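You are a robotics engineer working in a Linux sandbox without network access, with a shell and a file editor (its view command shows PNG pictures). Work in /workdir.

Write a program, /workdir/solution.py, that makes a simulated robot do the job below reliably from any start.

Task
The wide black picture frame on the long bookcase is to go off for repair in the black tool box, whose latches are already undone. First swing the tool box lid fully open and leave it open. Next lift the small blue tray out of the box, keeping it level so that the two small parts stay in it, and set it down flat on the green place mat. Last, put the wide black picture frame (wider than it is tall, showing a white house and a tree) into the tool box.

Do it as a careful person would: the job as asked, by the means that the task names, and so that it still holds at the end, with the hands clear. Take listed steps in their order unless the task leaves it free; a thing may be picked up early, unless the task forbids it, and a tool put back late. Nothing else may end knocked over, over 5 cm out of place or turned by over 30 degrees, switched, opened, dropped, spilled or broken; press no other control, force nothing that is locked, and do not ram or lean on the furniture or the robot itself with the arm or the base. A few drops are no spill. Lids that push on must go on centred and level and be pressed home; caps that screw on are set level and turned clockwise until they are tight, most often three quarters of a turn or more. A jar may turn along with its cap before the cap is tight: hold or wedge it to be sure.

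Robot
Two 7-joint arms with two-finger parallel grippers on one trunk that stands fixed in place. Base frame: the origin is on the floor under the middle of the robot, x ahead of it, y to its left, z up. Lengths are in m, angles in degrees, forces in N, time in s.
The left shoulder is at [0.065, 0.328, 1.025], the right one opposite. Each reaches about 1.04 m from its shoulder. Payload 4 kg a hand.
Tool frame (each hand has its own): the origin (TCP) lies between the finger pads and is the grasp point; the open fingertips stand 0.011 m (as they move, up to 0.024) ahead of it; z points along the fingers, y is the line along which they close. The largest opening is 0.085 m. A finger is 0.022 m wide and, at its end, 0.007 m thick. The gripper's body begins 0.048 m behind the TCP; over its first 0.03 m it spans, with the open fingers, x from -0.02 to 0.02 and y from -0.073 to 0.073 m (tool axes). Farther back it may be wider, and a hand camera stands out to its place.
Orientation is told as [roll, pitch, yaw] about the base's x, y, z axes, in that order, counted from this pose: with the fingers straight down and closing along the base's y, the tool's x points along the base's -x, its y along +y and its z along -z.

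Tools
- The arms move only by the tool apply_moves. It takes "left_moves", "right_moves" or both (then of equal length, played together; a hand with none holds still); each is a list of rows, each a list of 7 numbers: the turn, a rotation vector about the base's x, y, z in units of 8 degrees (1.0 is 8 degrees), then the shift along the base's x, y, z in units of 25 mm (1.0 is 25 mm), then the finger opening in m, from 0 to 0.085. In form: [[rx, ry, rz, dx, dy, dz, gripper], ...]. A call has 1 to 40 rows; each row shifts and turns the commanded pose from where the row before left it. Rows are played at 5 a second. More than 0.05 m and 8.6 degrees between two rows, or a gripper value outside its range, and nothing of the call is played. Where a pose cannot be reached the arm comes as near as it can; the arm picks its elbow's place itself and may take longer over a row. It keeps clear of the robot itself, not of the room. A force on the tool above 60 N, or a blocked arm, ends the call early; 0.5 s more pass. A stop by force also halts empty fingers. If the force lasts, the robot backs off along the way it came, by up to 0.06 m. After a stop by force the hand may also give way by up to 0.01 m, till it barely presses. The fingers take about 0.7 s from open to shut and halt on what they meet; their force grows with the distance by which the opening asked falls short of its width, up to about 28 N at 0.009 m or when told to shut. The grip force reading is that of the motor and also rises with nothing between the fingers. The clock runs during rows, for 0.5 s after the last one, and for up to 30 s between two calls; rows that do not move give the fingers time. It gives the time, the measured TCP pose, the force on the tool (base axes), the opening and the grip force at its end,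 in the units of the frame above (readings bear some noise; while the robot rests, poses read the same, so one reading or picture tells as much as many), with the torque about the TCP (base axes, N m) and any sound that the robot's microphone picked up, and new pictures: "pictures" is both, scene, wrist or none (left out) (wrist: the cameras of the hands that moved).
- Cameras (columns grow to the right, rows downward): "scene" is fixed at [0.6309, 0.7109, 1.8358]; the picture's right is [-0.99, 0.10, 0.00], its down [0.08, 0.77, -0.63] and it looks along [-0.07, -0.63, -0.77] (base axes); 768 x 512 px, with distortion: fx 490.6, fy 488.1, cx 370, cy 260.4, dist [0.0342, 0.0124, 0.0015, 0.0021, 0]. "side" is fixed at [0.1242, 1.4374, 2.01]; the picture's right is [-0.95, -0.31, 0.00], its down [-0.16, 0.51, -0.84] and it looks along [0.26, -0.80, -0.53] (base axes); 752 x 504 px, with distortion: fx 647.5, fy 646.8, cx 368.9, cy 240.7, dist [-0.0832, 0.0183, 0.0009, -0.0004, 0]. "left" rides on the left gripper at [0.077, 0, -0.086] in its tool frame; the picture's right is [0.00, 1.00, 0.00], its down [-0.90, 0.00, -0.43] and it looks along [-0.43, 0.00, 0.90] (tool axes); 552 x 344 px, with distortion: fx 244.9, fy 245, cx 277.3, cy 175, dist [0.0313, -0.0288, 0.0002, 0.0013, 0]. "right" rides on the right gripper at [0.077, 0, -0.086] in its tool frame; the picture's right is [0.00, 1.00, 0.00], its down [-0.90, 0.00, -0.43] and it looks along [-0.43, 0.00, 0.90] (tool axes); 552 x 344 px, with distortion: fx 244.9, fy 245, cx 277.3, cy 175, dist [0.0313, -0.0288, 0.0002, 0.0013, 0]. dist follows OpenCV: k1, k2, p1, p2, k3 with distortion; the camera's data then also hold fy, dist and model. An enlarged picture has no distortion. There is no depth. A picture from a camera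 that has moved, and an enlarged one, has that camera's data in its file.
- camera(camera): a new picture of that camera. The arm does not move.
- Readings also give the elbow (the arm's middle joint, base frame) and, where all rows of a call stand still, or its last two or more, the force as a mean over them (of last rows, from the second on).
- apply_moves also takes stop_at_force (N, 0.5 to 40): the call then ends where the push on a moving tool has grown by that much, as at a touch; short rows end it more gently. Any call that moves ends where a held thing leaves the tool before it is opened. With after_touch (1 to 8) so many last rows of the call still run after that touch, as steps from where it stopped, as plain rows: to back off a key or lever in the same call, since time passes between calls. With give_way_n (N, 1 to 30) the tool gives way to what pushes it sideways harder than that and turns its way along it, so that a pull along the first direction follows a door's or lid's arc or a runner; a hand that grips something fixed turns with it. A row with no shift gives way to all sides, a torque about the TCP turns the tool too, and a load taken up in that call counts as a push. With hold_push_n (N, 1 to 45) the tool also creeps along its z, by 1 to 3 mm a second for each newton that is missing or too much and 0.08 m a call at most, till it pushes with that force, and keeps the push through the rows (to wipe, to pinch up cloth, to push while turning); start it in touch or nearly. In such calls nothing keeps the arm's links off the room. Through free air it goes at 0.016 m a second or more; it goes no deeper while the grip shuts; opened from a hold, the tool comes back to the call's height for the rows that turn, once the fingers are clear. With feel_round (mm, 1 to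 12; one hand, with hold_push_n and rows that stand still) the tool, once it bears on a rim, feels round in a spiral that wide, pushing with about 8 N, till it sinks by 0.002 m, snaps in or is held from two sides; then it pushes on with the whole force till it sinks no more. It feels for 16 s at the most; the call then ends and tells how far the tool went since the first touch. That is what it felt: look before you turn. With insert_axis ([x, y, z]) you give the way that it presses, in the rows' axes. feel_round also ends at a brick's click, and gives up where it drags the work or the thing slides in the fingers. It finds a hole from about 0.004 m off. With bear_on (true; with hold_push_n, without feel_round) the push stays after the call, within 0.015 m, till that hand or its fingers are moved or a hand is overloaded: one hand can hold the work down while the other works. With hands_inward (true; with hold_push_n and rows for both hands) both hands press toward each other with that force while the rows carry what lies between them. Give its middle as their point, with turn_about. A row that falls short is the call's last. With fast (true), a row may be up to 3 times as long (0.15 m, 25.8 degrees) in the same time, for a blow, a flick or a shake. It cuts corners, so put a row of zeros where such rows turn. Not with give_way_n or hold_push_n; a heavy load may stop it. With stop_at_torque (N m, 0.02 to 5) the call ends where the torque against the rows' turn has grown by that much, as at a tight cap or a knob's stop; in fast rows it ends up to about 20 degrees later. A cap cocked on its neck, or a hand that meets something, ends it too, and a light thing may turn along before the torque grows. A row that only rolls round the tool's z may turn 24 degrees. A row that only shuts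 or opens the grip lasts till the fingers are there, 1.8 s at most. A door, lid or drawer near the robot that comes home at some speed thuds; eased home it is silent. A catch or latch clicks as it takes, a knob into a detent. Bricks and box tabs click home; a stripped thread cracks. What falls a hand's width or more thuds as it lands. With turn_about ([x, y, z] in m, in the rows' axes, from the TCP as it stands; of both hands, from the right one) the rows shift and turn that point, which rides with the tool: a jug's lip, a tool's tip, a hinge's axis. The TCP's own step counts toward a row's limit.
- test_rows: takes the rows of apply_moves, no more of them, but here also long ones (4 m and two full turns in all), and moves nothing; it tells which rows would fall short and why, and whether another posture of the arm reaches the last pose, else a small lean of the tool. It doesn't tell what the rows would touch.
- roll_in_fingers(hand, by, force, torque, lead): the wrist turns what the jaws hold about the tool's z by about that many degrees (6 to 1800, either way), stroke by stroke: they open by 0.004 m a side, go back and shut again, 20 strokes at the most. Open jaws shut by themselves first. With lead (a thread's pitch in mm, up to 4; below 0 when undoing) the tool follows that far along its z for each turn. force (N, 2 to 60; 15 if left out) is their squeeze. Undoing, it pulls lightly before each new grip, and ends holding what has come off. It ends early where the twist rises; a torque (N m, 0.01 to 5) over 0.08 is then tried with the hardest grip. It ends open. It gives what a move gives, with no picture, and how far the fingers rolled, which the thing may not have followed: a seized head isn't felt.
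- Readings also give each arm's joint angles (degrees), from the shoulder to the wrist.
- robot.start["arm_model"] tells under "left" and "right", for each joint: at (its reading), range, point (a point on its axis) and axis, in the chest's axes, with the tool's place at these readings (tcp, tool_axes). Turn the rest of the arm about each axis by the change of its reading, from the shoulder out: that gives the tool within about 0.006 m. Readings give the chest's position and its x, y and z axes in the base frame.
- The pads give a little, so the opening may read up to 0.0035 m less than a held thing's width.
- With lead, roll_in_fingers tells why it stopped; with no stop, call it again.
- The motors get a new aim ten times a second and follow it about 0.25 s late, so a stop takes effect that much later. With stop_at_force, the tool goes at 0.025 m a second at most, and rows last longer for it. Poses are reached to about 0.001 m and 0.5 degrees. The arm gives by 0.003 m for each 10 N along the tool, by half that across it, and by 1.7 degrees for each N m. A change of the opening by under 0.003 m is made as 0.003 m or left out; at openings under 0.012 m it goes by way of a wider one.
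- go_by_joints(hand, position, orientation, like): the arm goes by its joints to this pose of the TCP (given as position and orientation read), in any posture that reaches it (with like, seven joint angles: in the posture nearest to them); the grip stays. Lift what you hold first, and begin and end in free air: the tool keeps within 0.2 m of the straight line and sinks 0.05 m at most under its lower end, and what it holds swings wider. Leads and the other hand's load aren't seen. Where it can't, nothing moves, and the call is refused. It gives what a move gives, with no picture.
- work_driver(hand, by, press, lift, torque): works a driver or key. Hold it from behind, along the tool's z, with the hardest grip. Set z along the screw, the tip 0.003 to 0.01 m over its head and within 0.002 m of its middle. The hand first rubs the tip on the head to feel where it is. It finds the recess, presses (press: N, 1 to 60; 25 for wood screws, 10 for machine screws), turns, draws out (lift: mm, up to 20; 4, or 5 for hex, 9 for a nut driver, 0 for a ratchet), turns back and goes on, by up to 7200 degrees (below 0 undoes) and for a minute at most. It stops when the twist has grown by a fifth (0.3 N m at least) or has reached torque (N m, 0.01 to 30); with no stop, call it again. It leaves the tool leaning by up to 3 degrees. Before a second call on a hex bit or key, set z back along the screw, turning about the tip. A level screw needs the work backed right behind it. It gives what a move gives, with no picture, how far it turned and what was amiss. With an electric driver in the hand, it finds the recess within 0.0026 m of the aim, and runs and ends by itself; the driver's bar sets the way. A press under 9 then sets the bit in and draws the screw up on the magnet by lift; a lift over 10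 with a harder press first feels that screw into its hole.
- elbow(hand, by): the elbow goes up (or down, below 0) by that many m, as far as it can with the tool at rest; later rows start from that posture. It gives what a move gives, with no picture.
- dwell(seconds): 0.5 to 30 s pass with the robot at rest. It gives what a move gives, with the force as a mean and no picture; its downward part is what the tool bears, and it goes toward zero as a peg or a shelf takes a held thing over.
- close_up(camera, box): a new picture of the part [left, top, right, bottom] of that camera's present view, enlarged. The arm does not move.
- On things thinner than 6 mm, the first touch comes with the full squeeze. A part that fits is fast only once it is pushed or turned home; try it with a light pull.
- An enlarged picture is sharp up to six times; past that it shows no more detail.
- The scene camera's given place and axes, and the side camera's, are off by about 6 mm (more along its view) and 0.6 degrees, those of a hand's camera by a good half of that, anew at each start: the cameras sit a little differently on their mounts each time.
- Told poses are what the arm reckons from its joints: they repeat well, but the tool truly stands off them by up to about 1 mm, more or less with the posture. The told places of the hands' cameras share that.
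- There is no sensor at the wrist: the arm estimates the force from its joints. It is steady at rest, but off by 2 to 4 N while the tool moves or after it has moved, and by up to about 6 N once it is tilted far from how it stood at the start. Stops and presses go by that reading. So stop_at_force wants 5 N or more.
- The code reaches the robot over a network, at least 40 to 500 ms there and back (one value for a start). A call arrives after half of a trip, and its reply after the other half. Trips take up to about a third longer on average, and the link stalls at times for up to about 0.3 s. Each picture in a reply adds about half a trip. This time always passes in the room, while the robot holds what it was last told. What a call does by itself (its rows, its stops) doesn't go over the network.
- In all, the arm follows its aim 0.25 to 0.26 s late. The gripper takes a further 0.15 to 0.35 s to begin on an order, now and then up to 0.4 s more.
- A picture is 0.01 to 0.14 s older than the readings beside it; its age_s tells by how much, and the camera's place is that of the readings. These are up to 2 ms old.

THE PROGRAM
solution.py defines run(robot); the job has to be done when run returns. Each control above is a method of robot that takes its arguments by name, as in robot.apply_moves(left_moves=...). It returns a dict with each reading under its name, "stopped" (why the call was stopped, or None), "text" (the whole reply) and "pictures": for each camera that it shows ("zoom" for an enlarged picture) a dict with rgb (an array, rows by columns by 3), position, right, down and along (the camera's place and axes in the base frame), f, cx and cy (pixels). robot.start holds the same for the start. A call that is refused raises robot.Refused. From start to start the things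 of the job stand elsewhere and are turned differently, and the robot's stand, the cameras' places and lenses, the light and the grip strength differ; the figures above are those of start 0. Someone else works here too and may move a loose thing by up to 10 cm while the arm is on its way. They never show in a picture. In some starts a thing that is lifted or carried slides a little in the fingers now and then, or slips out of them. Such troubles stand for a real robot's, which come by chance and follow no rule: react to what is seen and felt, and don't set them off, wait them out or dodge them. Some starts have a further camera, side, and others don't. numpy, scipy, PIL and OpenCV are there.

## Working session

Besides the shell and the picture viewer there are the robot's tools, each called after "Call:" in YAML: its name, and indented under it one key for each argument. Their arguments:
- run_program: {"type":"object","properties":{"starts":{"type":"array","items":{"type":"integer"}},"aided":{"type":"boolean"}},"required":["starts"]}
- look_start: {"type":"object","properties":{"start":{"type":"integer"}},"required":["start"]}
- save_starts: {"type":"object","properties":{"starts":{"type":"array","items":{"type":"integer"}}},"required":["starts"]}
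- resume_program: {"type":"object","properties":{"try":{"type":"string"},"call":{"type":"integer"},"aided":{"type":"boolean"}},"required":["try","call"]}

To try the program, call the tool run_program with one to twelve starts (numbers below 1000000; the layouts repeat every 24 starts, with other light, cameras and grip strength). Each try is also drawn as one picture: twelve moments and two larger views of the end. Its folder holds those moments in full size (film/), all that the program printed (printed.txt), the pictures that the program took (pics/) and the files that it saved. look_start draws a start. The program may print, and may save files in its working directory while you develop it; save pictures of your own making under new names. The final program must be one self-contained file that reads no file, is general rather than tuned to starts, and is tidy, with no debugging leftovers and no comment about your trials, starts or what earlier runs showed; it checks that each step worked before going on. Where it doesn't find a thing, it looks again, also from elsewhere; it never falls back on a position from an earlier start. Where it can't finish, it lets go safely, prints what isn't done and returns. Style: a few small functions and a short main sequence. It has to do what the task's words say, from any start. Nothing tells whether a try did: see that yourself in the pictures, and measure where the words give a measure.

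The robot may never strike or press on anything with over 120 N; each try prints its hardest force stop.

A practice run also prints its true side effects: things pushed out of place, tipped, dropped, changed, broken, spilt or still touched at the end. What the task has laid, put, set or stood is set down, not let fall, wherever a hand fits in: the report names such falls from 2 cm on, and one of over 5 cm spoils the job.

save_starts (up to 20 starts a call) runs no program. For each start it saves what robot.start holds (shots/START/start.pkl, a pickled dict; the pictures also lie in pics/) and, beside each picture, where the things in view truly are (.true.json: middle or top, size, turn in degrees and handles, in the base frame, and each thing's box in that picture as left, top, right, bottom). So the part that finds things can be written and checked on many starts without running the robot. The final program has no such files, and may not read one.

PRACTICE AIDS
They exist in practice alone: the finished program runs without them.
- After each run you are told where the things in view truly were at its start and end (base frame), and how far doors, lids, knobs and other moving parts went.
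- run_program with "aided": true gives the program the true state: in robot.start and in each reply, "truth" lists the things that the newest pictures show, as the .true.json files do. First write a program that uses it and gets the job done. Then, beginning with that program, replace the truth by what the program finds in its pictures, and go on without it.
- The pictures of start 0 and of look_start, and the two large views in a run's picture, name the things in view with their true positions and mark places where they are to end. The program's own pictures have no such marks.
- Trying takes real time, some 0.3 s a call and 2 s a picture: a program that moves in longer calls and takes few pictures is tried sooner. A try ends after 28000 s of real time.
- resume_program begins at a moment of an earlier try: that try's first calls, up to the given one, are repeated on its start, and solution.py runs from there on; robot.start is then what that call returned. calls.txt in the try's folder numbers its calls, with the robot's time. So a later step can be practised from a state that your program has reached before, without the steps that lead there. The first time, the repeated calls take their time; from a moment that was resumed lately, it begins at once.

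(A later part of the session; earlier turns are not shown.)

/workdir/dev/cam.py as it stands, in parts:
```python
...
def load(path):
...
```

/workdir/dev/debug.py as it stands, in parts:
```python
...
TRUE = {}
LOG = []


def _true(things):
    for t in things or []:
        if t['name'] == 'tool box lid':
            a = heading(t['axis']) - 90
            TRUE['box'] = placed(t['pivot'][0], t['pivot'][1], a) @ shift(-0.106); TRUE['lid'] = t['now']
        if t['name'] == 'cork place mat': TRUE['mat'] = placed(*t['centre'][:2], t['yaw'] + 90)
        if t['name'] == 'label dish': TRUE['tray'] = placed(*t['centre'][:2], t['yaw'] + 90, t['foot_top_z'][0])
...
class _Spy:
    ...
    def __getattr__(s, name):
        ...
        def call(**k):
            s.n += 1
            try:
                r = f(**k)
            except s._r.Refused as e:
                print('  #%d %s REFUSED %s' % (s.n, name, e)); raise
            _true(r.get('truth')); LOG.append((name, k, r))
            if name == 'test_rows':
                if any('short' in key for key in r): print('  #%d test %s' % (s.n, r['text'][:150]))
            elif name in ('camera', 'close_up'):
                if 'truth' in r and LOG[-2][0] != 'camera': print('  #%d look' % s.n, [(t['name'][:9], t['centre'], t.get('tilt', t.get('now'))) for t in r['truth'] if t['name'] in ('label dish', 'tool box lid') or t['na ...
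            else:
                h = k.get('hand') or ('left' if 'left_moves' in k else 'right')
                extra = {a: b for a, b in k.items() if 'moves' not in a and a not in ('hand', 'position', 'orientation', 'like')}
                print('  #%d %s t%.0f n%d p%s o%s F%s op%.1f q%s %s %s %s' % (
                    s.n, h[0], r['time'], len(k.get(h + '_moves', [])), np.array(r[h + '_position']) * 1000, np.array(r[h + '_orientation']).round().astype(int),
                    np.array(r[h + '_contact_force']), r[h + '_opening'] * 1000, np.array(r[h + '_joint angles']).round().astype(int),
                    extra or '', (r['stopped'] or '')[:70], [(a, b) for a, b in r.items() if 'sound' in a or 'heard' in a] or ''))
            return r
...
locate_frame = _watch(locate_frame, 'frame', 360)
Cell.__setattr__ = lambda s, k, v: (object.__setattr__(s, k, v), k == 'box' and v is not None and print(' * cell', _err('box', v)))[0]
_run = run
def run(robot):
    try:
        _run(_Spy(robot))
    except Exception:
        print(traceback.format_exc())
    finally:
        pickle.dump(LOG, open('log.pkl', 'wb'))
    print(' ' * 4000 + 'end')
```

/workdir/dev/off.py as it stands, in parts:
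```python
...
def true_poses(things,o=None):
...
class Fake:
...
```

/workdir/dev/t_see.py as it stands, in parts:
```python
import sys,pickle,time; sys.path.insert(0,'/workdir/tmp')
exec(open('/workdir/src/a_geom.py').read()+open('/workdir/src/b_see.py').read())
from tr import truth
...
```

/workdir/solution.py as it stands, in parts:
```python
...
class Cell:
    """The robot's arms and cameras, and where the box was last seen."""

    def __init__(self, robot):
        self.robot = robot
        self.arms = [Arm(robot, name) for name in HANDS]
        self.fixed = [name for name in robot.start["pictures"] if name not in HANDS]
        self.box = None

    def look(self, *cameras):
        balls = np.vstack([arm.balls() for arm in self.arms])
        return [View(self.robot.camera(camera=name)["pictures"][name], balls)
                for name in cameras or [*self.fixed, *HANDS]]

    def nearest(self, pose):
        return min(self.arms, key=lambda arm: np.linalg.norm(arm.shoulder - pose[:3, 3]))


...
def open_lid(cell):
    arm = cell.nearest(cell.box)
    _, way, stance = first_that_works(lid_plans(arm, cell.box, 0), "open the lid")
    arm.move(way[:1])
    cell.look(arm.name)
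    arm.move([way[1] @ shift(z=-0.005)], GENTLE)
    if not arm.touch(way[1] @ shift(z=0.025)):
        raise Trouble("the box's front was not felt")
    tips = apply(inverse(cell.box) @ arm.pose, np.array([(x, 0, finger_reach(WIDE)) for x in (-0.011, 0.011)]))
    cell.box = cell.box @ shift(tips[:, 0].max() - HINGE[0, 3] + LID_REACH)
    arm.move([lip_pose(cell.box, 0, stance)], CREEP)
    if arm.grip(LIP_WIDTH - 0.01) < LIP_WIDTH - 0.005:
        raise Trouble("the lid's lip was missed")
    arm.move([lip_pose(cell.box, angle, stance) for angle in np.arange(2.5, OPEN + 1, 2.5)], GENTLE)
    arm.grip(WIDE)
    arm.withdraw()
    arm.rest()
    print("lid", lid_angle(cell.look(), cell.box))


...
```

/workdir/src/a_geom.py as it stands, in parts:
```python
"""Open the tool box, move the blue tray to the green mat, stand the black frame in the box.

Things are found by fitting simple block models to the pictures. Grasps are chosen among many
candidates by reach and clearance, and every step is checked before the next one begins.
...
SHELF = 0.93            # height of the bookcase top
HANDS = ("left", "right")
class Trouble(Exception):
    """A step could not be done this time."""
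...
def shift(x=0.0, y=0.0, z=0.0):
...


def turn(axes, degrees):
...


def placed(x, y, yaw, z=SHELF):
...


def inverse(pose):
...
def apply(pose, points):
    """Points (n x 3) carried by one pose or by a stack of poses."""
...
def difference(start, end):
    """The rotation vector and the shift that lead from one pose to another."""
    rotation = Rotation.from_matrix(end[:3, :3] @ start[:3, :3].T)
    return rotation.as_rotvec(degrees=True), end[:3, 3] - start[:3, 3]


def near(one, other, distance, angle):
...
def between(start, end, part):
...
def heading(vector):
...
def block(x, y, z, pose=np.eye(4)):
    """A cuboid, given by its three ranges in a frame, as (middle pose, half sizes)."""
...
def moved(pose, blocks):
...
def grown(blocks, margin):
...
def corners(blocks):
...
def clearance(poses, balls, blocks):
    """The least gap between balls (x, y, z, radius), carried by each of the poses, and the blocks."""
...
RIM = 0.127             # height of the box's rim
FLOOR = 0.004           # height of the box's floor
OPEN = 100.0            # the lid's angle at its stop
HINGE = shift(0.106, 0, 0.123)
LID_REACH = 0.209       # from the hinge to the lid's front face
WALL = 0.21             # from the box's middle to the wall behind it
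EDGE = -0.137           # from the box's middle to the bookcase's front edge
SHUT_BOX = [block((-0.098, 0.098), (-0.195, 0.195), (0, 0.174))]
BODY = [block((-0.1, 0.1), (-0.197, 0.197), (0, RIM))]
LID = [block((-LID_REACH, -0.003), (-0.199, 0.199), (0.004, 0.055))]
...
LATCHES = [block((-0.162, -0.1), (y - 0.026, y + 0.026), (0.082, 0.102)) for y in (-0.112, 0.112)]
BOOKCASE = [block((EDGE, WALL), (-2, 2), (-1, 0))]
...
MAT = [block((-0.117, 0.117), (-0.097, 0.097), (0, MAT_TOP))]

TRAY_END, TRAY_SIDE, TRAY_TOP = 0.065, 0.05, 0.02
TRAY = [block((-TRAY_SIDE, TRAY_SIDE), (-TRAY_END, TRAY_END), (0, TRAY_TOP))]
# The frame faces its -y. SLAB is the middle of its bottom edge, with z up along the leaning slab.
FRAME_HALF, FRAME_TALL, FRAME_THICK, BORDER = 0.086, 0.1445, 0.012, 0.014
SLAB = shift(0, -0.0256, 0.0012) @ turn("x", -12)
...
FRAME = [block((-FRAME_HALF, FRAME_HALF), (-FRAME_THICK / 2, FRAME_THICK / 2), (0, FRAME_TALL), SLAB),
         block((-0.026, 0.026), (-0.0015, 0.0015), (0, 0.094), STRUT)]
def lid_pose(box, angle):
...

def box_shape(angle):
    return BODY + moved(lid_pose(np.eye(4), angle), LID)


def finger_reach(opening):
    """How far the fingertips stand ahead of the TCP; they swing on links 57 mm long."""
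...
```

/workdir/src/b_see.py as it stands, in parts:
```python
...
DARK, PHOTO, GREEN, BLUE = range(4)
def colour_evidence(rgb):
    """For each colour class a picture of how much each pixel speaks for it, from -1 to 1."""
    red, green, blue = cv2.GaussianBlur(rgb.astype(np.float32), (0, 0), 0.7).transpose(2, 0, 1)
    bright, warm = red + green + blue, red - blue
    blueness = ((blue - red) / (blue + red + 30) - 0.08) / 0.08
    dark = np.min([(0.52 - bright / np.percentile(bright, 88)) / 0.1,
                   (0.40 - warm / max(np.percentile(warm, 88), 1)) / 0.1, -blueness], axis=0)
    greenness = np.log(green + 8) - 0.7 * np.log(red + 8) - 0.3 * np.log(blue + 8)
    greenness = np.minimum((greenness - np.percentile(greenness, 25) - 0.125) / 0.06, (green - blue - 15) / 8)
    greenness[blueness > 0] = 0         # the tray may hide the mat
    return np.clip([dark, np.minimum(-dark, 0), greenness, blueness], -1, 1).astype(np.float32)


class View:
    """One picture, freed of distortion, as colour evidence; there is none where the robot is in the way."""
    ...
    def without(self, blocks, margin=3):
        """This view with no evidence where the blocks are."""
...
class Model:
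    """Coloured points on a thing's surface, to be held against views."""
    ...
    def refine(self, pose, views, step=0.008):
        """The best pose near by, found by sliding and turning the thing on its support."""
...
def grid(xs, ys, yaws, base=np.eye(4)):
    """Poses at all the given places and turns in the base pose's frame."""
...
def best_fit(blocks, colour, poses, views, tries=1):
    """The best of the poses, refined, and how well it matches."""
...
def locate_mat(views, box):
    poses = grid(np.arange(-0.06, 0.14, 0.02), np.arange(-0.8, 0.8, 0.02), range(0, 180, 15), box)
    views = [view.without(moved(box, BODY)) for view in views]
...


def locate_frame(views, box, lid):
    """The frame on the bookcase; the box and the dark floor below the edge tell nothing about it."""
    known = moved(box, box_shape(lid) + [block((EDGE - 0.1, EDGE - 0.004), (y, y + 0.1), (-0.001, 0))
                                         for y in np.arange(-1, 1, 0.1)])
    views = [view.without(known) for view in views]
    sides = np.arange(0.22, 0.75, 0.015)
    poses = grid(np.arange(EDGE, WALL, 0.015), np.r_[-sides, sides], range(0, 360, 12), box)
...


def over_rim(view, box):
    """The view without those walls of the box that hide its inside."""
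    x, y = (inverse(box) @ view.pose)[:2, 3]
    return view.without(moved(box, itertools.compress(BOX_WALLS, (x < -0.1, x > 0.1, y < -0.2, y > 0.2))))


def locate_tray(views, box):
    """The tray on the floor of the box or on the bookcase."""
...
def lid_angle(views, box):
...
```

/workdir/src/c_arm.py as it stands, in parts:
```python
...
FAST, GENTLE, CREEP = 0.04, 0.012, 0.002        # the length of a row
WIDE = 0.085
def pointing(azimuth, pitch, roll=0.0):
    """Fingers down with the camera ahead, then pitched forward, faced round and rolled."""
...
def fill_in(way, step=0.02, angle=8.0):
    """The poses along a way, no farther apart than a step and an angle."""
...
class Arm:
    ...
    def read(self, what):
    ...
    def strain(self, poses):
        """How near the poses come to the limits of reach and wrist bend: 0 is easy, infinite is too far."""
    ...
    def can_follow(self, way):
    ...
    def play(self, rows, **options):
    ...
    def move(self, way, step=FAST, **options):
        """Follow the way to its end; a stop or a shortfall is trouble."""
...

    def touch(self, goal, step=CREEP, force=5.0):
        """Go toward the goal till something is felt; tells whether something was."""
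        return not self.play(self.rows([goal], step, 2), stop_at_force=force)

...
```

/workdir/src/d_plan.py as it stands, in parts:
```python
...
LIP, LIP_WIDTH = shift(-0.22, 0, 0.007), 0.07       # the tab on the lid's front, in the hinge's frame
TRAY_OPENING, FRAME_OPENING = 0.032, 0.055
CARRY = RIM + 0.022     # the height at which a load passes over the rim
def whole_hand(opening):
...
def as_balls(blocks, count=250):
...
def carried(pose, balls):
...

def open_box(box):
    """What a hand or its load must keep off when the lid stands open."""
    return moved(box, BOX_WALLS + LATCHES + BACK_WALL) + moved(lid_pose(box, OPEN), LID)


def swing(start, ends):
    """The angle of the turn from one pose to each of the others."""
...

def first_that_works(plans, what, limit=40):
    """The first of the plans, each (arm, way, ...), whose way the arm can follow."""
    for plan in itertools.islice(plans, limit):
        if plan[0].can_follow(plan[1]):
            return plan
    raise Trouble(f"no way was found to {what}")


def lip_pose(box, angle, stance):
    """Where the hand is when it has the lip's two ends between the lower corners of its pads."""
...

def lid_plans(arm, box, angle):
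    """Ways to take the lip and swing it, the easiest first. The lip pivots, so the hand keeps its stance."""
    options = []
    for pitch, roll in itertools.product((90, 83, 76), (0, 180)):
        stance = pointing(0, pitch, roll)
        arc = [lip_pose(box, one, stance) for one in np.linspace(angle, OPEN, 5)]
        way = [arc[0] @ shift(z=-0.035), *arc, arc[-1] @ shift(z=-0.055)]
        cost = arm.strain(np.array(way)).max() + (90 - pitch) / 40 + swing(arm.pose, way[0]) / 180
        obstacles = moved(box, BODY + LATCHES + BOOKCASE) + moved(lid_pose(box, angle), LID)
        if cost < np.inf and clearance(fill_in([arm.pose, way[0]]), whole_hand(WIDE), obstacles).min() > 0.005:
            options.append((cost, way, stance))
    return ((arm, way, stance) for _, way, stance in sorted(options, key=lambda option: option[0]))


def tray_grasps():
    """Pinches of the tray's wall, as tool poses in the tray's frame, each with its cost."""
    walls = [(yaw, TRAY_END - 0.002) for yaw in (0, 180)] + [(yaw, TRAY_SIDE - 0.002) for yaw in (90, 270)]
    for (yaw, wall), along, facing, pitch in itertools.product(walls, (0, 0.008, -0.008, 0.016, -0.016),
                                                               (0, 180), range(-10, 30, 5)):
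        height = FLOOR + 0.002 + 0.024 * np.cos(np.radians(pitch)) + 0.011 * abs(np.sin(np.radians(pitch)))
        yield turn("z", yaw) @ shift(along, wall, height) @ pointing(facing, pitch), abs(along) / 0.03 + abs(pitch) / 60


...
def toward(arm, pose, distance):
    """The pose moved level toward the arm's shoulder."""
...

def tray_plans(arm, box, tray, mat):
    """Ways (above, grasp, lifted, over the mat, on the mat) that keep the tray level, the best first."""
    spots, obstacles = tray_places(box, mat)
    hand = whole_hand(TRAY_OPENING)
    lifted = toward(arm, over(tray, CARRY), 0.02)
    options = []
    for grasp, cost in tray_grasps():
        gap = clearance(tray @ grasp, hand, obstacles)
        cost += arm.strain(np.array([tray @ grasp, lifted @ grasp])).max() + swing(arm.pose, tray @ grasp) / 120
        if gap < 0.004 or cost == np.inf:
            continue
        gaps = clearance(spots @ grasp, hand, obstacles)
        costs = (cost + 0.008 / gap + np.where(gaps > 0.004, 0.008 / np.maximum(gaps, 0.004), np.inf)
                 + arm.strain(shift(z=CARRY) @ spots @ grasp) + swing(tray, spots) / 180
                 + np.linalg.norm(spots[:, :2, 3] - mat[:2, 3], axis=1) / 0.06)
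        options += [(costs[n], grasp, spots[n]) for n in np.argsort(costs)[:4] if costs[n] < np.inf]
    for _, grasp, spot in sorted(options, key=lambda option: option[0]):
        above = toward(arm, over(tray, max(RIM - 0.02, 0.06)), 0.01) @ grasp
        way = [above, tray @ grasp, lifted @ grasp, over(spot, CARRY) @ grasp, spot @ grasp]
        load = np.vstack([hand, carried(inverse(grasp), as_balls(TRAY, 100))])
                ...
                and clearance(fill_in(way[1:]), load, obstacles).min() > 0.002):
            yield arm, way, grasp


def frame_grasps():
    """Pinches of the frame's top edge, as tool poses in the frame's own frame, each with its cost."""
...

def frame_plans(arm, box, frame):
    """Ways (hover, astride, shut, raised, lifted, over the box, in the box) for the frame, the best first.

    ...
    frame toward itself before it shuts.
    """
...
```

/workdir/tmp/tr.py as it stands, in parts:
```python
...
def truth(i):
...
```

View /workdir/tmp/h8.png

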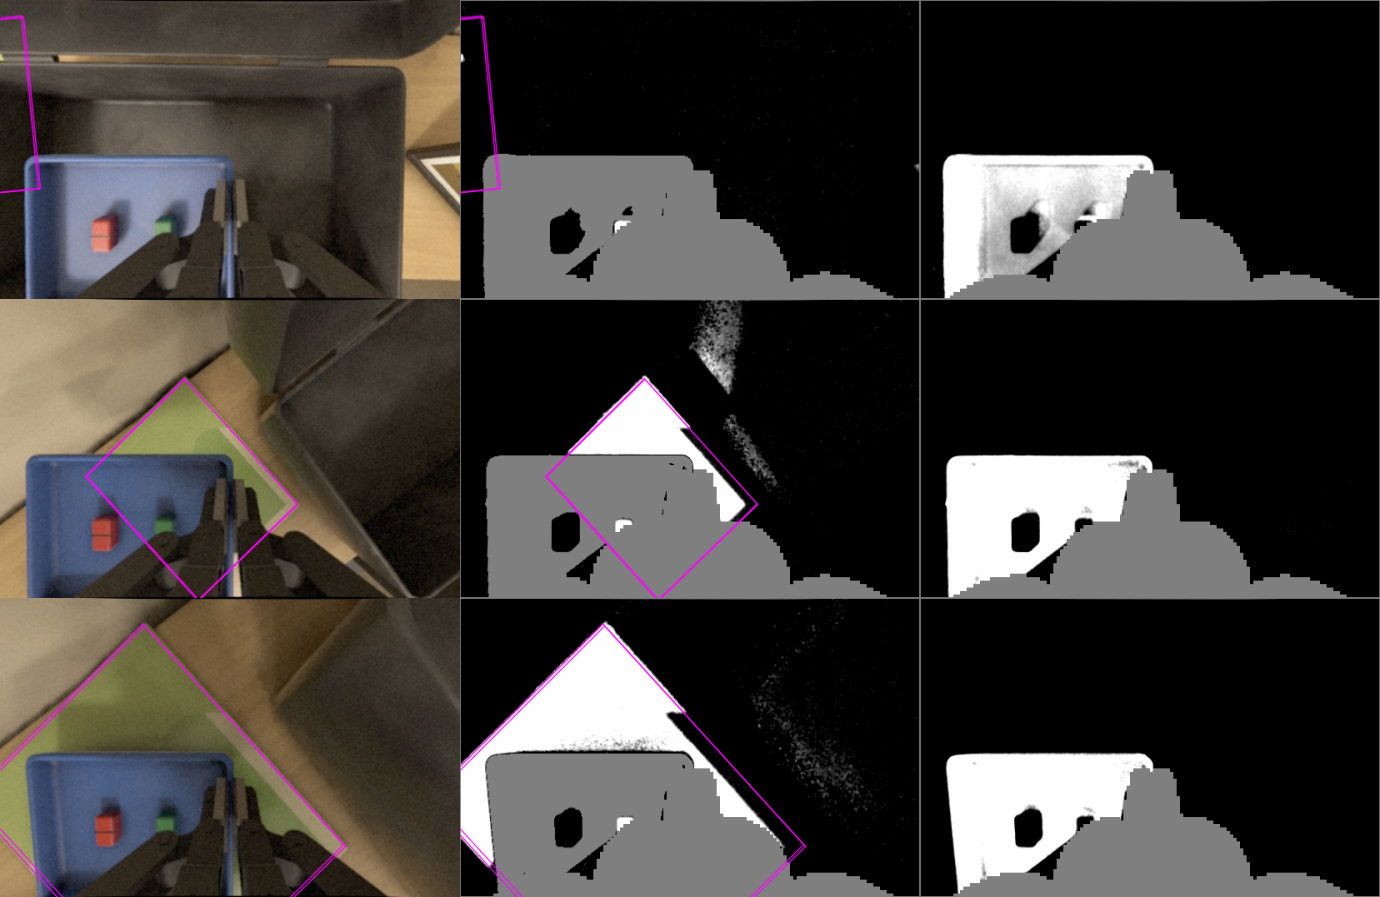

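```bash
cd /workdir && python3 - <<'EOF'
p='src/a_geom.py'; s=open(p).read()
s=s.replace("0.086, 0.1445, 0.012, 0.014","0.086, 0.1445, 0.012, 0.012")
s=s.replace('''def box_shape(angle):
    return BODY + moved(lid_pose(np.eye(4), angle), LID)
''','''def opened_box(box):
    return moved(box, BODY) + moved(lid_pose(box, OPEN), LID)
''')
open(p,'w').write(s)

p='src/b_see.py'; s=open(p).read()
s=s.replace("- 0.08) / 0.08\n","- 0.04) / 0.06\n")
s=s.replace("views = [view.without(moved(box, BODY)) for view in views]\n    return best_fit(MAT, GREEN, poses, views)","return best_fit(MAT, GREEN, poses, [view.without(opened_box(box)) for view in views])")
a=s.index('def locate_frame'); b=s.index('def over_rim')
s=s[:a]+'''def locate_frame(views, box):
    """The frame on the bookcase; the box and the dark shelves below the edge tell nothing about it."""
    below = [block((EDGE - 0.1, EDGE - 0.004), (y, y + 0.1), (-0.001, 0), box) for y in np.arange(-1, 1, 0.1)]
    views = [view.without(opened_box(box) + below) for view in views]
    sides = np.arange(0.22, 0.75, 0.015)
    poses = grid(np.arange(EDGE, WALL, 0.015), np.r_[-sides, sides], range(0, 360, 12), box)
    return best_fit(FRAME, frame_colours, poses, views, tries=6)


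'''+s[b:]
open(p,'w').write(s)

p='src/c_arm.py'; s=open(p).read()
a=s.index('    def touch(self')
s=s[:a]+'''    def touch(self, goal, step=CREEP):
        """Go toward the goal till something is felt; tells whether something was."""
        return not self.play(self.rows([goal], step, 2), stop_at_force=5.0)

    def grip(self, opening):
        self.opening = opening
        self.play([[0, 0, 0, 0, 0, 0, opening]] * 3)

    def holds(self, width):
        """Whether the fingers are kept apart by a thing of about that width."""
        return abs(self.read("opening") - width) < 0.004 and self.read("opening") > self.opening + 0.002

    def ready(self, target=None, azimuth=0.0):
        """A pose in free air, close to the body, from which the hand's camera looks toward a target or an azimuth."""
        if target is not None:
            azimuth = heading(target[:2, 3] - self.shoulder[:2])
        return placed(*self.shoulder[:2], azimuth, 1.26) @ shift(0.36) @ pointing(0, 52)

    def rest(self):
        """Draw the empty hand back and up, and go to the ready pose with the elbow up and the wrist untwisted."""
        home = self.ready()
        if near(self.pose, home, 0.005, 2):
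            return
        if np.linalg.norm(self.pose[:2, 3] - self.shoulder[:2]) > 0.38:
            back = self.pose @ shift(z=-0.055)
            self.move([back, shift(z=max(SHELF + RIM + 0.05 - back[2, 3], 0)) @ back], GENTLE)
            self.move([self.ready(self.pose)])
        self.opening = WIDE
        self.move([shift(z=max(home[2, 3] - 0.04 - self.pose[2, 3], 0)) @ self.pose])
        orientation = Rotation.from_matrix((home @ turn("y", 180))[:3, :3]).as_euler("xyz", degrees=True)
        self.reading = self.robot.go_by_joints(hand=self.name, position=home[:3, 3].tolist(),
                                               orientation=orientation.tolist(), like=[0, -23, 0, 102, 0, 50, 0])
'''
open(p,'w').write(s)

p='src/d_plan.py'; s=open(p).read()
s=s.replace('''def first_that_works(plans, what, limit=40):
    """The first of the plans, each (arm, way, ...), whose way the arm can follow."""
    for plan in itertools.islice(plans, limit):
        if plan[0].can_follow(plan[1]):
            return plan
    raise Trouble(f"no way was found to {what}")
''','''def first_that_works(arm, ways, what):
    for way in itertools.islice(ways, 40):
        if arm.can_follow(way):
            return way
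    raise Trouble(f"no way to the {what} was found")
''')
a=s.index('def lid_plans'); b=s.index('def tray_grasps')
s=s[:a]+'''def lid_ways(arm, box):
    """Ways to come to the lip and swing it, the easiest first. The lip pivots, so the hand keeps its stance."""
    options = []
    for pitch, roll in itertools.product((90, 83, 76), (0, 180)):
        arc = [lip_pose(box, angle, pointing(0, pitch, roll)) for angle in np.linspace(0, OPEN, 5)]
        way = [arc[0] @ shift(z=-0.035), *arc, arc[-1] @ shift(z=-0.055)]
        cost = arm.strain(np.array(way)).max() + (90 - pitch) / 40 + swing(arm.pose, way[0]) / 180
        obstacles = moved(box, grown(SHUT_BOX, 0.005) + LATCHES + BOOKCASE)
        if cost < np.inf and clearance(fill_in([arm.pose, way[0]]), whole_hand(WIDE), obstacles).min() > 0.005:
            options.append((cost, way))
    return (way for _, way in sorted(options, key=lambda option: option[0]))


'''+s[b:]
s=s.replace("def tray_plans(","def tray_ways(").replace("def frame_plans(","def frame_ways(").replace("yield arm, way, grasp","yield way")
s=s.replace("def open_box(box):","def box_obstacles(box):").replace("open_box(box)","box_obstacles(box)")
open(p,'w').write(s)
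EOF
cat > src/e_steps.py <<'EOF'


# ---------------------------------------------------------------- the job

class Cell:
    """The robot's arms and cameras, and where the box was last seen."""

    def __init__(self, robot):
        self.robot = robot
        self.arms = [Arm(robot, name) for name in HANDS]
        self.box = None

    def look(self, *cameras):
        balls = np.vstack([arm.balls() for arm in self.arms])
        return [View(self.robot.camera(camera=name)["pictures"][name], balls)
                for name in cameras or self.robot.start["pictures"]]

    def nearest(self, pose):
        return min(self.arms, key=lambda arm: np.linalg.norm(arm.shoulder - pose[:3, 3]))

    def rest(self):
        for arm in self.arms:
            arm.rest()

    def find(self, what, locate, least):
        """Look for a thing; where it is not seen, turn the hands' cameras to either side and look again."""
        for azimuth in (None, -30, 30):
            if azimuth:
                self.rest()
                for arm in self.arms:
                    arm.move([arm.ready(azimuth=azimuth)])
            pose, match = locate(self.look())
            if match > least:
                return pose
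        raise Trouble(f"the {what} was not found")


def find_box(cell):
    box = cell.find("tool box", locate_box, 0.6)
    arm = cell.nearest(box)
    arm.move([arm.ready(box)])
    cell.box = Model(SHUT_BOX, DARK, 20000).refine(box, cell.look(*HANDS))


def pinch_lip(arm, box, stance):
    """Feel for the lid's front and shut the fingers on its lip; tells where that shows the box to be."""
    for sideways in (0, 0.008, -0.008):
        guess = box @ shift(y=sideways)
        arm.move([lip_pose(guess, 0, stance) @ shift(z=back) for back in (-0.025, -0.008)], GENTLE)
        arm.touch(lip_pose(guess, 0, stance) @ shift(z=0.017), CREEP / 2)
        tips = apply(inverse(guess) @ arm.pose, np.array([(x, 0, finger_reach(WIDE)) for x in (-0.011, 0.011)]))
        ahead = tips[:, 0].max() - HINGE[0, 3] + LID_REACH
        if ahead > -0.009:              # else a fingertip has met the lip itself
            arm.move([lip_pose(guess @ shift(ahead), 0, stance)], CREEP)
            arm.grip(LIP_WIDTH - 0.01)
            if arm.holds(LIP_WIDTH):
                return guess @ shift(ahead)
            arm.grip(WIDE)
    raise Trouble("the lid's lip was missed")


def open_lid(cell):
    if cell.box is None or lid_angle(cell.look(), cell.box) < 75:
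        find_box(cell)
        arm = cell.nearest(cell.box)
        way = first_that_works(arm, lid_ways(arm, cell.box), "lid")
        stance = inverse(cell.box) @ way[0]
        stance[:3, 3] = 0
        arm.move(way[:1])
        cell.look(arm.name)
        cell.box = pinch_lip(arm, cell.box, stance)
        try:
            arm.move([lip_pose(cell.box, angle, stance) for angle in np.arange(2.5, OPEN + 1, 2.5)], GENTLE)
        finally:
            arm.grip(WIDE)
        arm.rest()
        if lid_angle(cell.look(), cell.box) < 75:
            raise Trouble("the lid did not stay open")


def approach(cell, arm, what, locate, least, ways, pose):
    """Hover over a thing, and look and plan again from there till it is seen twice at the same place."""
    for _ in range(6):
        arm.move(first_that_works(arm, ways(pose), what)[:1])
        before, (pose, match) = pose, locate(cell.look())
        if match < least:
            raise Trouble(f"the {what} is not where it was")
        if np.linalg.norm(pose[:3, 3] - before[:3, 3]) < 0.015:
            way = first_that_works(arm, ways(pose), what)
            arm.move(way[:1])
            return pose, way
    raise Trouble(f"the {what} was not seen at the same place twice")


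def confirm(cell, arm, what, blocks, colour, pose):
    """Make sure that the thing between the open fingers is still where the plan has it."""
    model, views = Model(blocks, colour, 3000), cell.look(arm.name)
    seen = model.refine(pose, views, 0.004)
    print(" * confirm", what, (seen - pose)[:2, 3] * 1000, np.linalg.norm(difference(seen, pose)[0]), model.match(seen, views))
    if model.match(seen, views)[0] < 0.2 or not near(seen, pose, 0.012, 10):
        raise Trouble(f"the {what} has been moved")


def set_down(arm, goal):
    """Lower the load till it bears; it may hang lower than it did, but not by much."""
    arm.touch(shift(z=0.03) @ goal, GENTLE)
    while arm.pose[2, 3] > goal[2, 3] - 0.005:
        height = arm.pose[2, 3]
        arm.touch(shift(z=-0.008) @ goal)
        if height - arm.pose[2, 3] < 0.004 or arm.pose[2, 3] < goal[2, 3] + 0.004:
            break
    if arm.pose[2, 3] > goal[2, 3] + 0.035:
        raise Trouble("the load met something on its way down")


def carry(arm, what, width, grasp, way):
    """Shut the fingers, follow the way, and let go at its end; after trouble the load is put back instead."""
    opening = arm.opening
    try:
        arm.grip(0.0)
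        if not arm.holds(width):
            raise Trouble(f"the {what} was missed")
        for pose in way[:-1]:
            arm.move([pose], GENTLE)
        set_down(arm, way[-1])
        if not arm.holds(width):
            raise Trouble(f"the {what} slipped out")
    except Trouble:
        if arm.holds(width):
            arm.move([shift(z=way[-3][2, 3] - arm.pose[2, 3]) @ arm.pose, *way[-3::-1]], GENTLE)
            set_down(arm, grasp)
        raise
    finally:
        arm.grip(opening)


def on_mat(tray, mat):
    return (np.abs(apply(inverse(mat) @ tray, corners(TRAY))[:, :2]) < MAT[0][1][:2]).all()


def move_tray(cell):
    box = cell.box

    def locate(views):
        return locate_tray(views, box)

    mat = cell.find("mat", lambda views: locate_mat(views, box), 0.25)
    arm = cell.nearest(between(box, mat, 0.3))
    arm.move([arm.ready(box)])
    tray = cell.find("tray", locate, 0.4)
    if not on_mat(tray, mat):
        arm.grip(TRAY_OPENING)
        tray, way = approach(cell, arm, "tray", locate, 0.4, lambda pose: tray_ways(arm, box, pose, mat), tray)
        arm.move(way[1:2], GENTLE)
        confirm(cell, arm, "tray", TRAY, BLUE, tray)
        carry(arm, "tray", TRAY_WALL, way[1], way[2:])
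        arm.rest()
        views = cell.look()
        tray, match = locate(views)
        if match < 0.4 or not on_mat(tray, locate_mat(views, box)[0]):
            raise Trouble("the tray is not seen on the mat")


def stow_frame(cell):
    box = cell.box

    def locate(views):
        return locate_frame(views, box)

    frame = cell.find("frame", locate, 0.15)
    arm = cell.nearest(frame)
    arm.move([arm.ready(frame)])
    arm.grip(FRAME_OPENING)
    frame, way = approach(cell, arm, "frame", locate, 0.15, lambda pose: frame_ways(arm, box, pose), frame)
    arm.move(way[1:2], GENTLE)
    confirm(cell, arm, "frame", FRAME, frame_colours, frame)
    arm.move(way[2:3], CREEP)
    carry(arm, "frame", FRAME_THICK, way[2], way[3:])
    arm.rest()
    if locate(cell.look())[1] > 0.15:
        raise Trouble("the frame is still on the bookcase")


def attempt(cell, step, tries=4):
    """Do a step, and after trouble clear the hands and do it again; tells whether it got done."""
    for _ in range(tries):
        try:
            cell.rest()
            step(cell)
            return True
        except (Trouble, cell.robot.Refused) as trouble:
            print(f"{step.__name__}: {trouble}")
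    return False


def run(robot):
    cell = Cell(robot)
    steps = {"open the lid": open_lid, "set the tray on the mat": move_tray, "put the frame in the box": stow_frame}
    for what in list(steps):
        if not attempt(cell, steps[what]):
            break
        del steps[what]
    attempt(cell, Cell.rest)
    print("Not done: " + "; ".join(steps) if steps else "Done.")
EOF
sed -i 's/^TRAY_END, TRAY_SIDE, TRAY_TOP = 0.065, 0.05, 0.02/TRAY_END, TRAY_SIDE, TRAY_TOP, TRAY_WALL = 0.065, 0.05, 0.02, 0.004/' src/a_geom.py
python3 - <<'EOF'
p='/workdir/dev/debug.py'; s=open(p).read()
s=s.replace("LOG = []\n","LOG = []\n_out = open('log.txt', 'w')\n_print = print\n\n\ndef print(*a):\n    _print(*a, file=_out); _out.flush()\n    if not str(a[0]).startswith((' ', 'lid')): _print(*a)\n",1)
s=s.replace("    print(' ' * 4000 + 'end')\n","")
s=s.replace("""            s.n += 1
""","""            s.n += 1
            rows = k.get('left_moves') or k.get('right_moves')
            spy = name == 'apply_moves' and 'truth' in s.start and rows[-1][6] == 0.0
            if spy: k['pictures'] = 'wrist'
""")
s=s.replace("""            return r
        return call""","""                if spy: print('      held', [(t['name'][:9], ((np.array(t['centre']) - r[h + '_position']) * 1000).round().tolist(), t.get('tilt')) for t in r['truth'] if t['name'] in ('label dish', 'picture frame') and np.linalg.norm(np.array(t['centre']) - r[h + '_position']) < 0.2])
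            return r
        return call""")
s=s.replace("Cell.__setattr__","_la = lid_angle\nlid_angle = lambda *a: (lambda r: (print(' * lid', r, TRUE.get('lid')), r)[1])(_la(*a))\nCell.__setattr__")
open(p,'w').write(s)
EOF
cat > dev/t_plan.py <<'EOF'
import sys; sys.path.insert(0,'/workdir/tmp'); sys.path.insert(0,'/workdir/dev')
from off import *
from tr import truth
def setpose(a,P):
    a.reading=dict(a.reading); a.reading[a.name+'_position']=P[:3,3]; a.reading[a.name+'_orientation']=Rotation.from_matrix((P@turn('y',180))[:3,:3]).as_euler('xyz',degrees=True)
def desc(P):
    z=P[:3,2]; return 'p%s tilt%.0f az%.0f cam%.0f'%((P[:3,3]*100).round(),np.degrees(np.arccos(-z[2])),heading(z),heading(P[:3,0]))
def scene(i):
    s=pickle.load(open(f'/workdir/shots/{i}/start.pkl','rb')); T=true_poses(truth(i)); arms=[Arm(Fake(s),h) for h in HANDS]
    return T,(lambda p:min(arms,key=lambda a:np.linalg.norm(a.shoulder-p[:3,3])))
if __name__=='__main__':
  for i in map(int,sys.argv[1:]):
    T,nearest=scene(i); box=T['box']; t=time.time()
    a=nearest(box); setpose(a,a.ready(box)); p=next(lid_ways(a,box),None); print(i,'lid',a.name[0],p and 'tilt%.0f'%np.degrees(np.arccos(-p[1][2,2])),end=' ')
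    tray=box@shift(z=FLOOR); a=nearest(between(box,T['mat'],0.3)); setpose(a,a.ready(box))
    p=next(tray_ways(a,box,tray,T['mat']),None); print('| tray',a.name[0],p and 'tilt%.0f'%np.degrees(np.arccos(-p[1][2,2])),p and '%.2f'%a.strain(np.array(p)).max(),end=' ')
    a=nearest(T['frame']); setpose(a,a.ready(T['frame']))
    p=next(frame_ways(a,box,T['frame']),None); print('| frame',(inverse(box)@T['frame'])[:2,3]*100,round(heading((inverse(box)@T['frame'])[:2,0])),a.name[0],p and desc(p[1]),p and 'drag %.0f'%(1000*np.linalg.norm(p[1][:3,3]-p[2][:3,3])),'->',p and desc(p[-1]),p and '%.2f'%a.strain(np.array(p)).max(),'%.1fs'%(time.time()-t))
EOF
dev/build.sh; python3 dev/t_plan.py $(seq 0 23)
```

```text
933 solution.py
0 lid l tilt90 | tray l tilt15 0.41 | frame [ -5.3 -38.4] 37 r p[ 62. -37. 107.] tilt46 az25 cam49 drag 0 -> p[ 68.  -5. 107.] tilt46 az58 cam82 0.03 1.4s
1 lid l tilt90 | tray l tilt15 0.41 | frame [ -1.9 -33.2] 71 r p[ 66. -32. 107.] tilt46 az59 cam83 drag 0 -> p[ 68.  -5. 107.] tilt46 az58 cam82 0.03 1.3s
2 lid l tilt90 | tray l tilt15 0.41 | frame [  4.7 -40. ] -24 r p[ 73. -39. 107.] tilt46 az-36 cam-12 drag 0 -> p[ 68.  -5. 107.] tilt46 az58 cam82 0.03 1.2s
3 lid l tilt90 | tray l tilt10 0.16 | frame [ -2.2 -29.3] 146 r p[ 61. -29. 107.] tilt46 az-22 cam-46 drag 0 -> p[ 63.  -5. 107.] tilt46 az72 cam48 0.03 1.5s
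4 lid l tilt90 | tray l tilt15 0.41 | frame [  4.  -40.3] -28 r p[ 72. -39. 107.] tilt46 az-40 cam-16 drag 0 -> p[ 68.  -5. 107.] tilt46 az58 cam82 0.03 1.3s
5 lid l tilt90 | tray l tilt20 0.20 | frame [ -0.1 -38.3] -134 r p[ 68. -38. 107.] tilt46 az58 cam34 drag 0 -> p[ 68.  -5. 107.] tilt46 az72 cam48 0.38 1.4s
6 lid l tilt90 | tray l tilt10 0.17 | frame [  3.8 -46. ] -144 r p[ 67. -45. 107.] tilt46 az48 cam24 drag 0 -> p[ 63.  -5. 107.] tilt46 az72 cam48 0.05 1.4s
7 lid l tilt90 | tray l tilt10 0.24 | frame [ -8.7 -39.9] 102 r p[ 54. -39. 107.] tilt32 az82 cam-71 drag 0 -> p[ 63.  -5. 107.] tilt32 az50 cam-103 0.67 1.4s
8 lid l tilt90 | tray l tilt25 0.25 | frame [  1.6 -31.3] 138 r p[ 73. -24. 107.] tilt46 az-30 cam-54 drag 0 -> p[ 72.  -5. 107.] tilt46 az72 cam48 0.91 1.1s
9 lid l tilt76 | tray l tilt10 0.09 | frame [ 10.8 -44.9] 94 r p[ 73. -39. 107.] tilt36 az63 cam105 drag 19 -> p[ 63.   0. 107.] tilt32 az50 cam77 0.85 1.4s
10 lid l tilt90 | tray l tilt15 0.23 | frame [ -2.  -36.2] -61 r p[ 66. -30. 107.] tilt46 az-73 cam-49 drag 0 -> p[ 68.   0. 107.] tilt46 az58 cam82 0.42 1.2s
11 lid l tilt76 | tray l tilt10 0.09 | frame [ 12.4 -34.8] 152 r None None -> None None 11.4s
12 lid l tilt90 | tray l tilt15 0.43 | frame [ 14.2 -38.3] 107 r p[ 82. -37. 107.] tilt48 az-54 cam-92 drag 20 -> p[ 68.  -5. 107.] tilt46 az72 cam48 0.38 0.9s
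13 lid l tilt90 | tray l tilt10 0.17 | frame [  9.7 -31. ] 156 r p[ 73. -30. 107.] tilt46 az-12 cam-36 drag 0 -> p[ 63.  -5. 107.] tilt46 az72 cam48 0.03 1.0s
14 lid l tilt90 | tray l tilt15 0.41 | frame [  0.3 -34.4] -177 r p[ 68. -34. 107.] tilt46 az15 cam-9 drag 0 -> p[ 68.  -5. 107.] tilt46 az72 cam48 0.38 1.1s
15 lid l tilt76 | tray l tilt10 0.09 | frame [ -5.  -40.2] 164 r p[ 58. -35. 107.] tilt46 az-4 cam-28 drag 0 -> p[ 63.  -0. 107.] tilt46 az72 cam48 0.06 1.5s
16 lid l tilt90 | tray l tilt15 0.41 | frame [ 12.4 -30.1] 122 r p[ 80. -29. 107.] tilt46 az-46 cam-70 drag 0 -> p[ 68.  -5. 107.] tilt46 az72 cam48 0.38 1.3s
17 lid l tilt76 | tray l tilt10 0.09 | frame [ -7.1 -38.1] 131 r p[ 56. -32. 107.] tilt46 az-37 cam-61 drag 0 -> p[ 63.  -0. 107.] tilt46 az72 cam48 0.06 1.4s
18 lid l tilt90 | tray l tilt10 0.17 | frame [  4.3 -34.2] -40 r p[ 68. -33. 107.] tilt32 az-60 cam-33 drag 0 -> p[ 63.  -5. 107.] tilt32 az50 cam77 0.40 1.1s
19 lid l tilt90 | tray l tilt15 0.23 | frame [ -4.2 -31.3] -15 r p[ 64. -25. 107.] tilt46 az-27 cam-3 drag 0 -> p[ 68.   0. 107.] tilt46 az58 cam82 0.07 1.3s
20 lid r None | tray r tilt10 0.66 | frame [  4.6 -46.2] -2 r p[ 20. -83. 107.] tilt19 az-85 cam-44 drag 0 -> p[ 49. -47. 107.] tilt19 az7 cam48 0.00 1.4s
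21 lid l tilt76 | tray l tilt10 0.09 | frame [ 10.8 -40.8] 105 r p[ 73. -35. 107.] tilt46 az-63 cam-87 drag 0 -> p[ 63.  -0. 107.] tilt46 az72 cam48 0.13 1.3s
22 lid l tilt90 | tray l tilt15 0.21 | frame [  8. -44.] -14 r p[ 76. -38. 107.] tilt46 az-26 cam-2 drag 0 -> p[ 68.   0. 107.] tilt46 az58 cam82 0.07 1.2s
23 lid l tilt90 | tray l tilt15 0.23 | frame [  4.8 -47.3] -63 r p[ 73. -41. 107.] tilt45 az-67 cam-59 drag 20 -> p[ 68.   0. 107.] tilt46 az58 cam82 0.37 1.2s
```

```bash
cd /workdir && python3 - <<'EOF'
import sys; sys.path.insert(0,'/workdir/dev')
from t_plan import *
T,nearest=scene(11); box=T['box']; frame=T['frame']; a=nearest(frame); setpose(a,a.ready(frame))
obst=box_obstacles(box); hand=whole_hand(FRAME_OPENING)
for grasp,c in frame_grasps():
    if c>0.7: continue
    shut=frame@grasp; picks=np.array([shut@shift(z=-0.06),shut,shift(z=0.02)@shut])
    st=a.strain(picks).max()
    if st==np.inf: continue
    load=np.vstack([hand,carried(inverse(grasp),as_balls(FRAME))])
    print(desc(shut),'strain %.2f'%st,'clear %.0f'%(1000*clearance(picks,hand,obst).min()),'appr %.0f'%(1000*clearance(fill_in([a.pose,picks[0]]),hand,obst+moved(frame,FRAME)).min()),[ '%.0f'%(1000*clearance(toward(a,shift(z=CARRY)@shut,p),load,obst)) for p in (0.03,0.09,0.15,0.21)], 'raised %.0f'%(1000*clearance(picks[2],load,obst)))
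print((apply(inverse(box)@frame,corners(FRAME))[:,0].max()))
EOF
```

```text
p[ 75. -29. 107.] tilt19 az10 cam149 strain 0.43 clear 58 appr 38 ['25', '85', '91', '104'] raised -5
p[ 75. -29. 107.] tilt19 az10 cam-31 strain 0.43 clear 30 appr 38 ['25', '85', '91', '104'] raised -5
p[ 75. -29. 107.] tilt32 az-8 cam145 strain 0.00 clear 56 appr 34 ['25', '85', '91', '104'] raised -5
p[ 75. -29. 107.] tilt32 az-8 cam-35 strain 0.00 clear 56 appr 34 ['25', '85', '91', '104'] raised -5
p[ 75. -29. 107.] tilt46 az-16 cam140 strain 0.00 clear 54 appr 30 ['25', '85', '91', '103'] raised -5
p[ 75. -29. 107.] tilt46 az-16 cam-40 strain 0.00 clear 54 appr 30 ['25', '85', '91', '103'] raised -5
p[ 73. -28. 107.] tilt19 az10 cam149 strain 0.20 clear 80 appr 38 ['25', '85', '94', '107'] raised -5
p[ 73. -28. 107.] tilt19 az10 cam-31 strain 0.20 clear 52 appr 38 ['25', '85', '94', '107'] raised -5
p[ 73. -28. 107.] tilt32 az-8 cam145 strain 0.00 clear 78 appr 34 ['25', '85', '94', '107'] raised -5
p[ 73. -28. 107.] tilt32 az-8 cam-35 strain 0.00 clear 78 appr 34 ['25', '85', '94', '107'] raised -5
p[ 77. -30. 107.] tilt19 az10 cam149 strain 0.74 clear 36 appr 38 ['25', '85', '89', '100'] raised -5
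p[ 77. -30. 107.] tilt19 az10 cam-31 strain 0.74 clear 8 appr 27 ['25', '85', '89', '100'] raised -5
p[ 77. -30. 107.] tilt32 az-8 cam145 strain 0.00 clear 34 appr 34 ['25', '85', '89', '100'] raised -5
p[ 77. -30. 107.] tilt32 az-8 cam-35 strain 0.00 clear 34 appr 34 ['25', '85', '89', '100'] raised -5
0.21470723988969712
```

```bash
cd /workdir && ls && ls src dev tmp runs | head -120 && wc -l src/*.py dev/*.py && cat dev/build.sh
```

```text
dev
pics
runs
shots
solution.py
src
start0
tmp
dev:
base.py
build.sh
cam.py
debug.py
mont.py
off.py
t_plan.py
t_see.py

runs:
003_start20
004_start0
005_start0
006_start8
007_start24
008_start0
009_start0
010_start0
011_start1
011_start2
011_start3
011_start4
011_start5
011_start6

src:
a_geom.py
b_see.py
c_arm.py
d_plan.py
e_steps.py

tmp:
cal.py
col.py
ev.py
g1.png
g2.png
h1.png
h2.png
h3.png
h4.png
h5.png
h6.png
h7.png
h8.png
m0.png
m1.png
m2.png
m3.png
mont.py
tr.py
  176 src/a_geom.py
  178 src/b_see.py
  114 src/c_arm.py
  168 src/d_plan.py
  204 src/e_steps.py
   31 dev/base.py
   19 dev/cam.py
   93 dev/debug.py
   14 dev/mont.py
   49 dev/off.py
   18 dev/t_plan.py
   21 dev/t_see.py
 1085 total
#!/bin/bash
cd /workdir
if [ "$1" = final ]; then cat src/[a-e]_*.py > solution.py; else cat src/[a-e]_*.py dev/debug.py > solution.py; fi
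python3 -m py_compile solution.py && wc -l solution.py; rm -rf __pycache__
```

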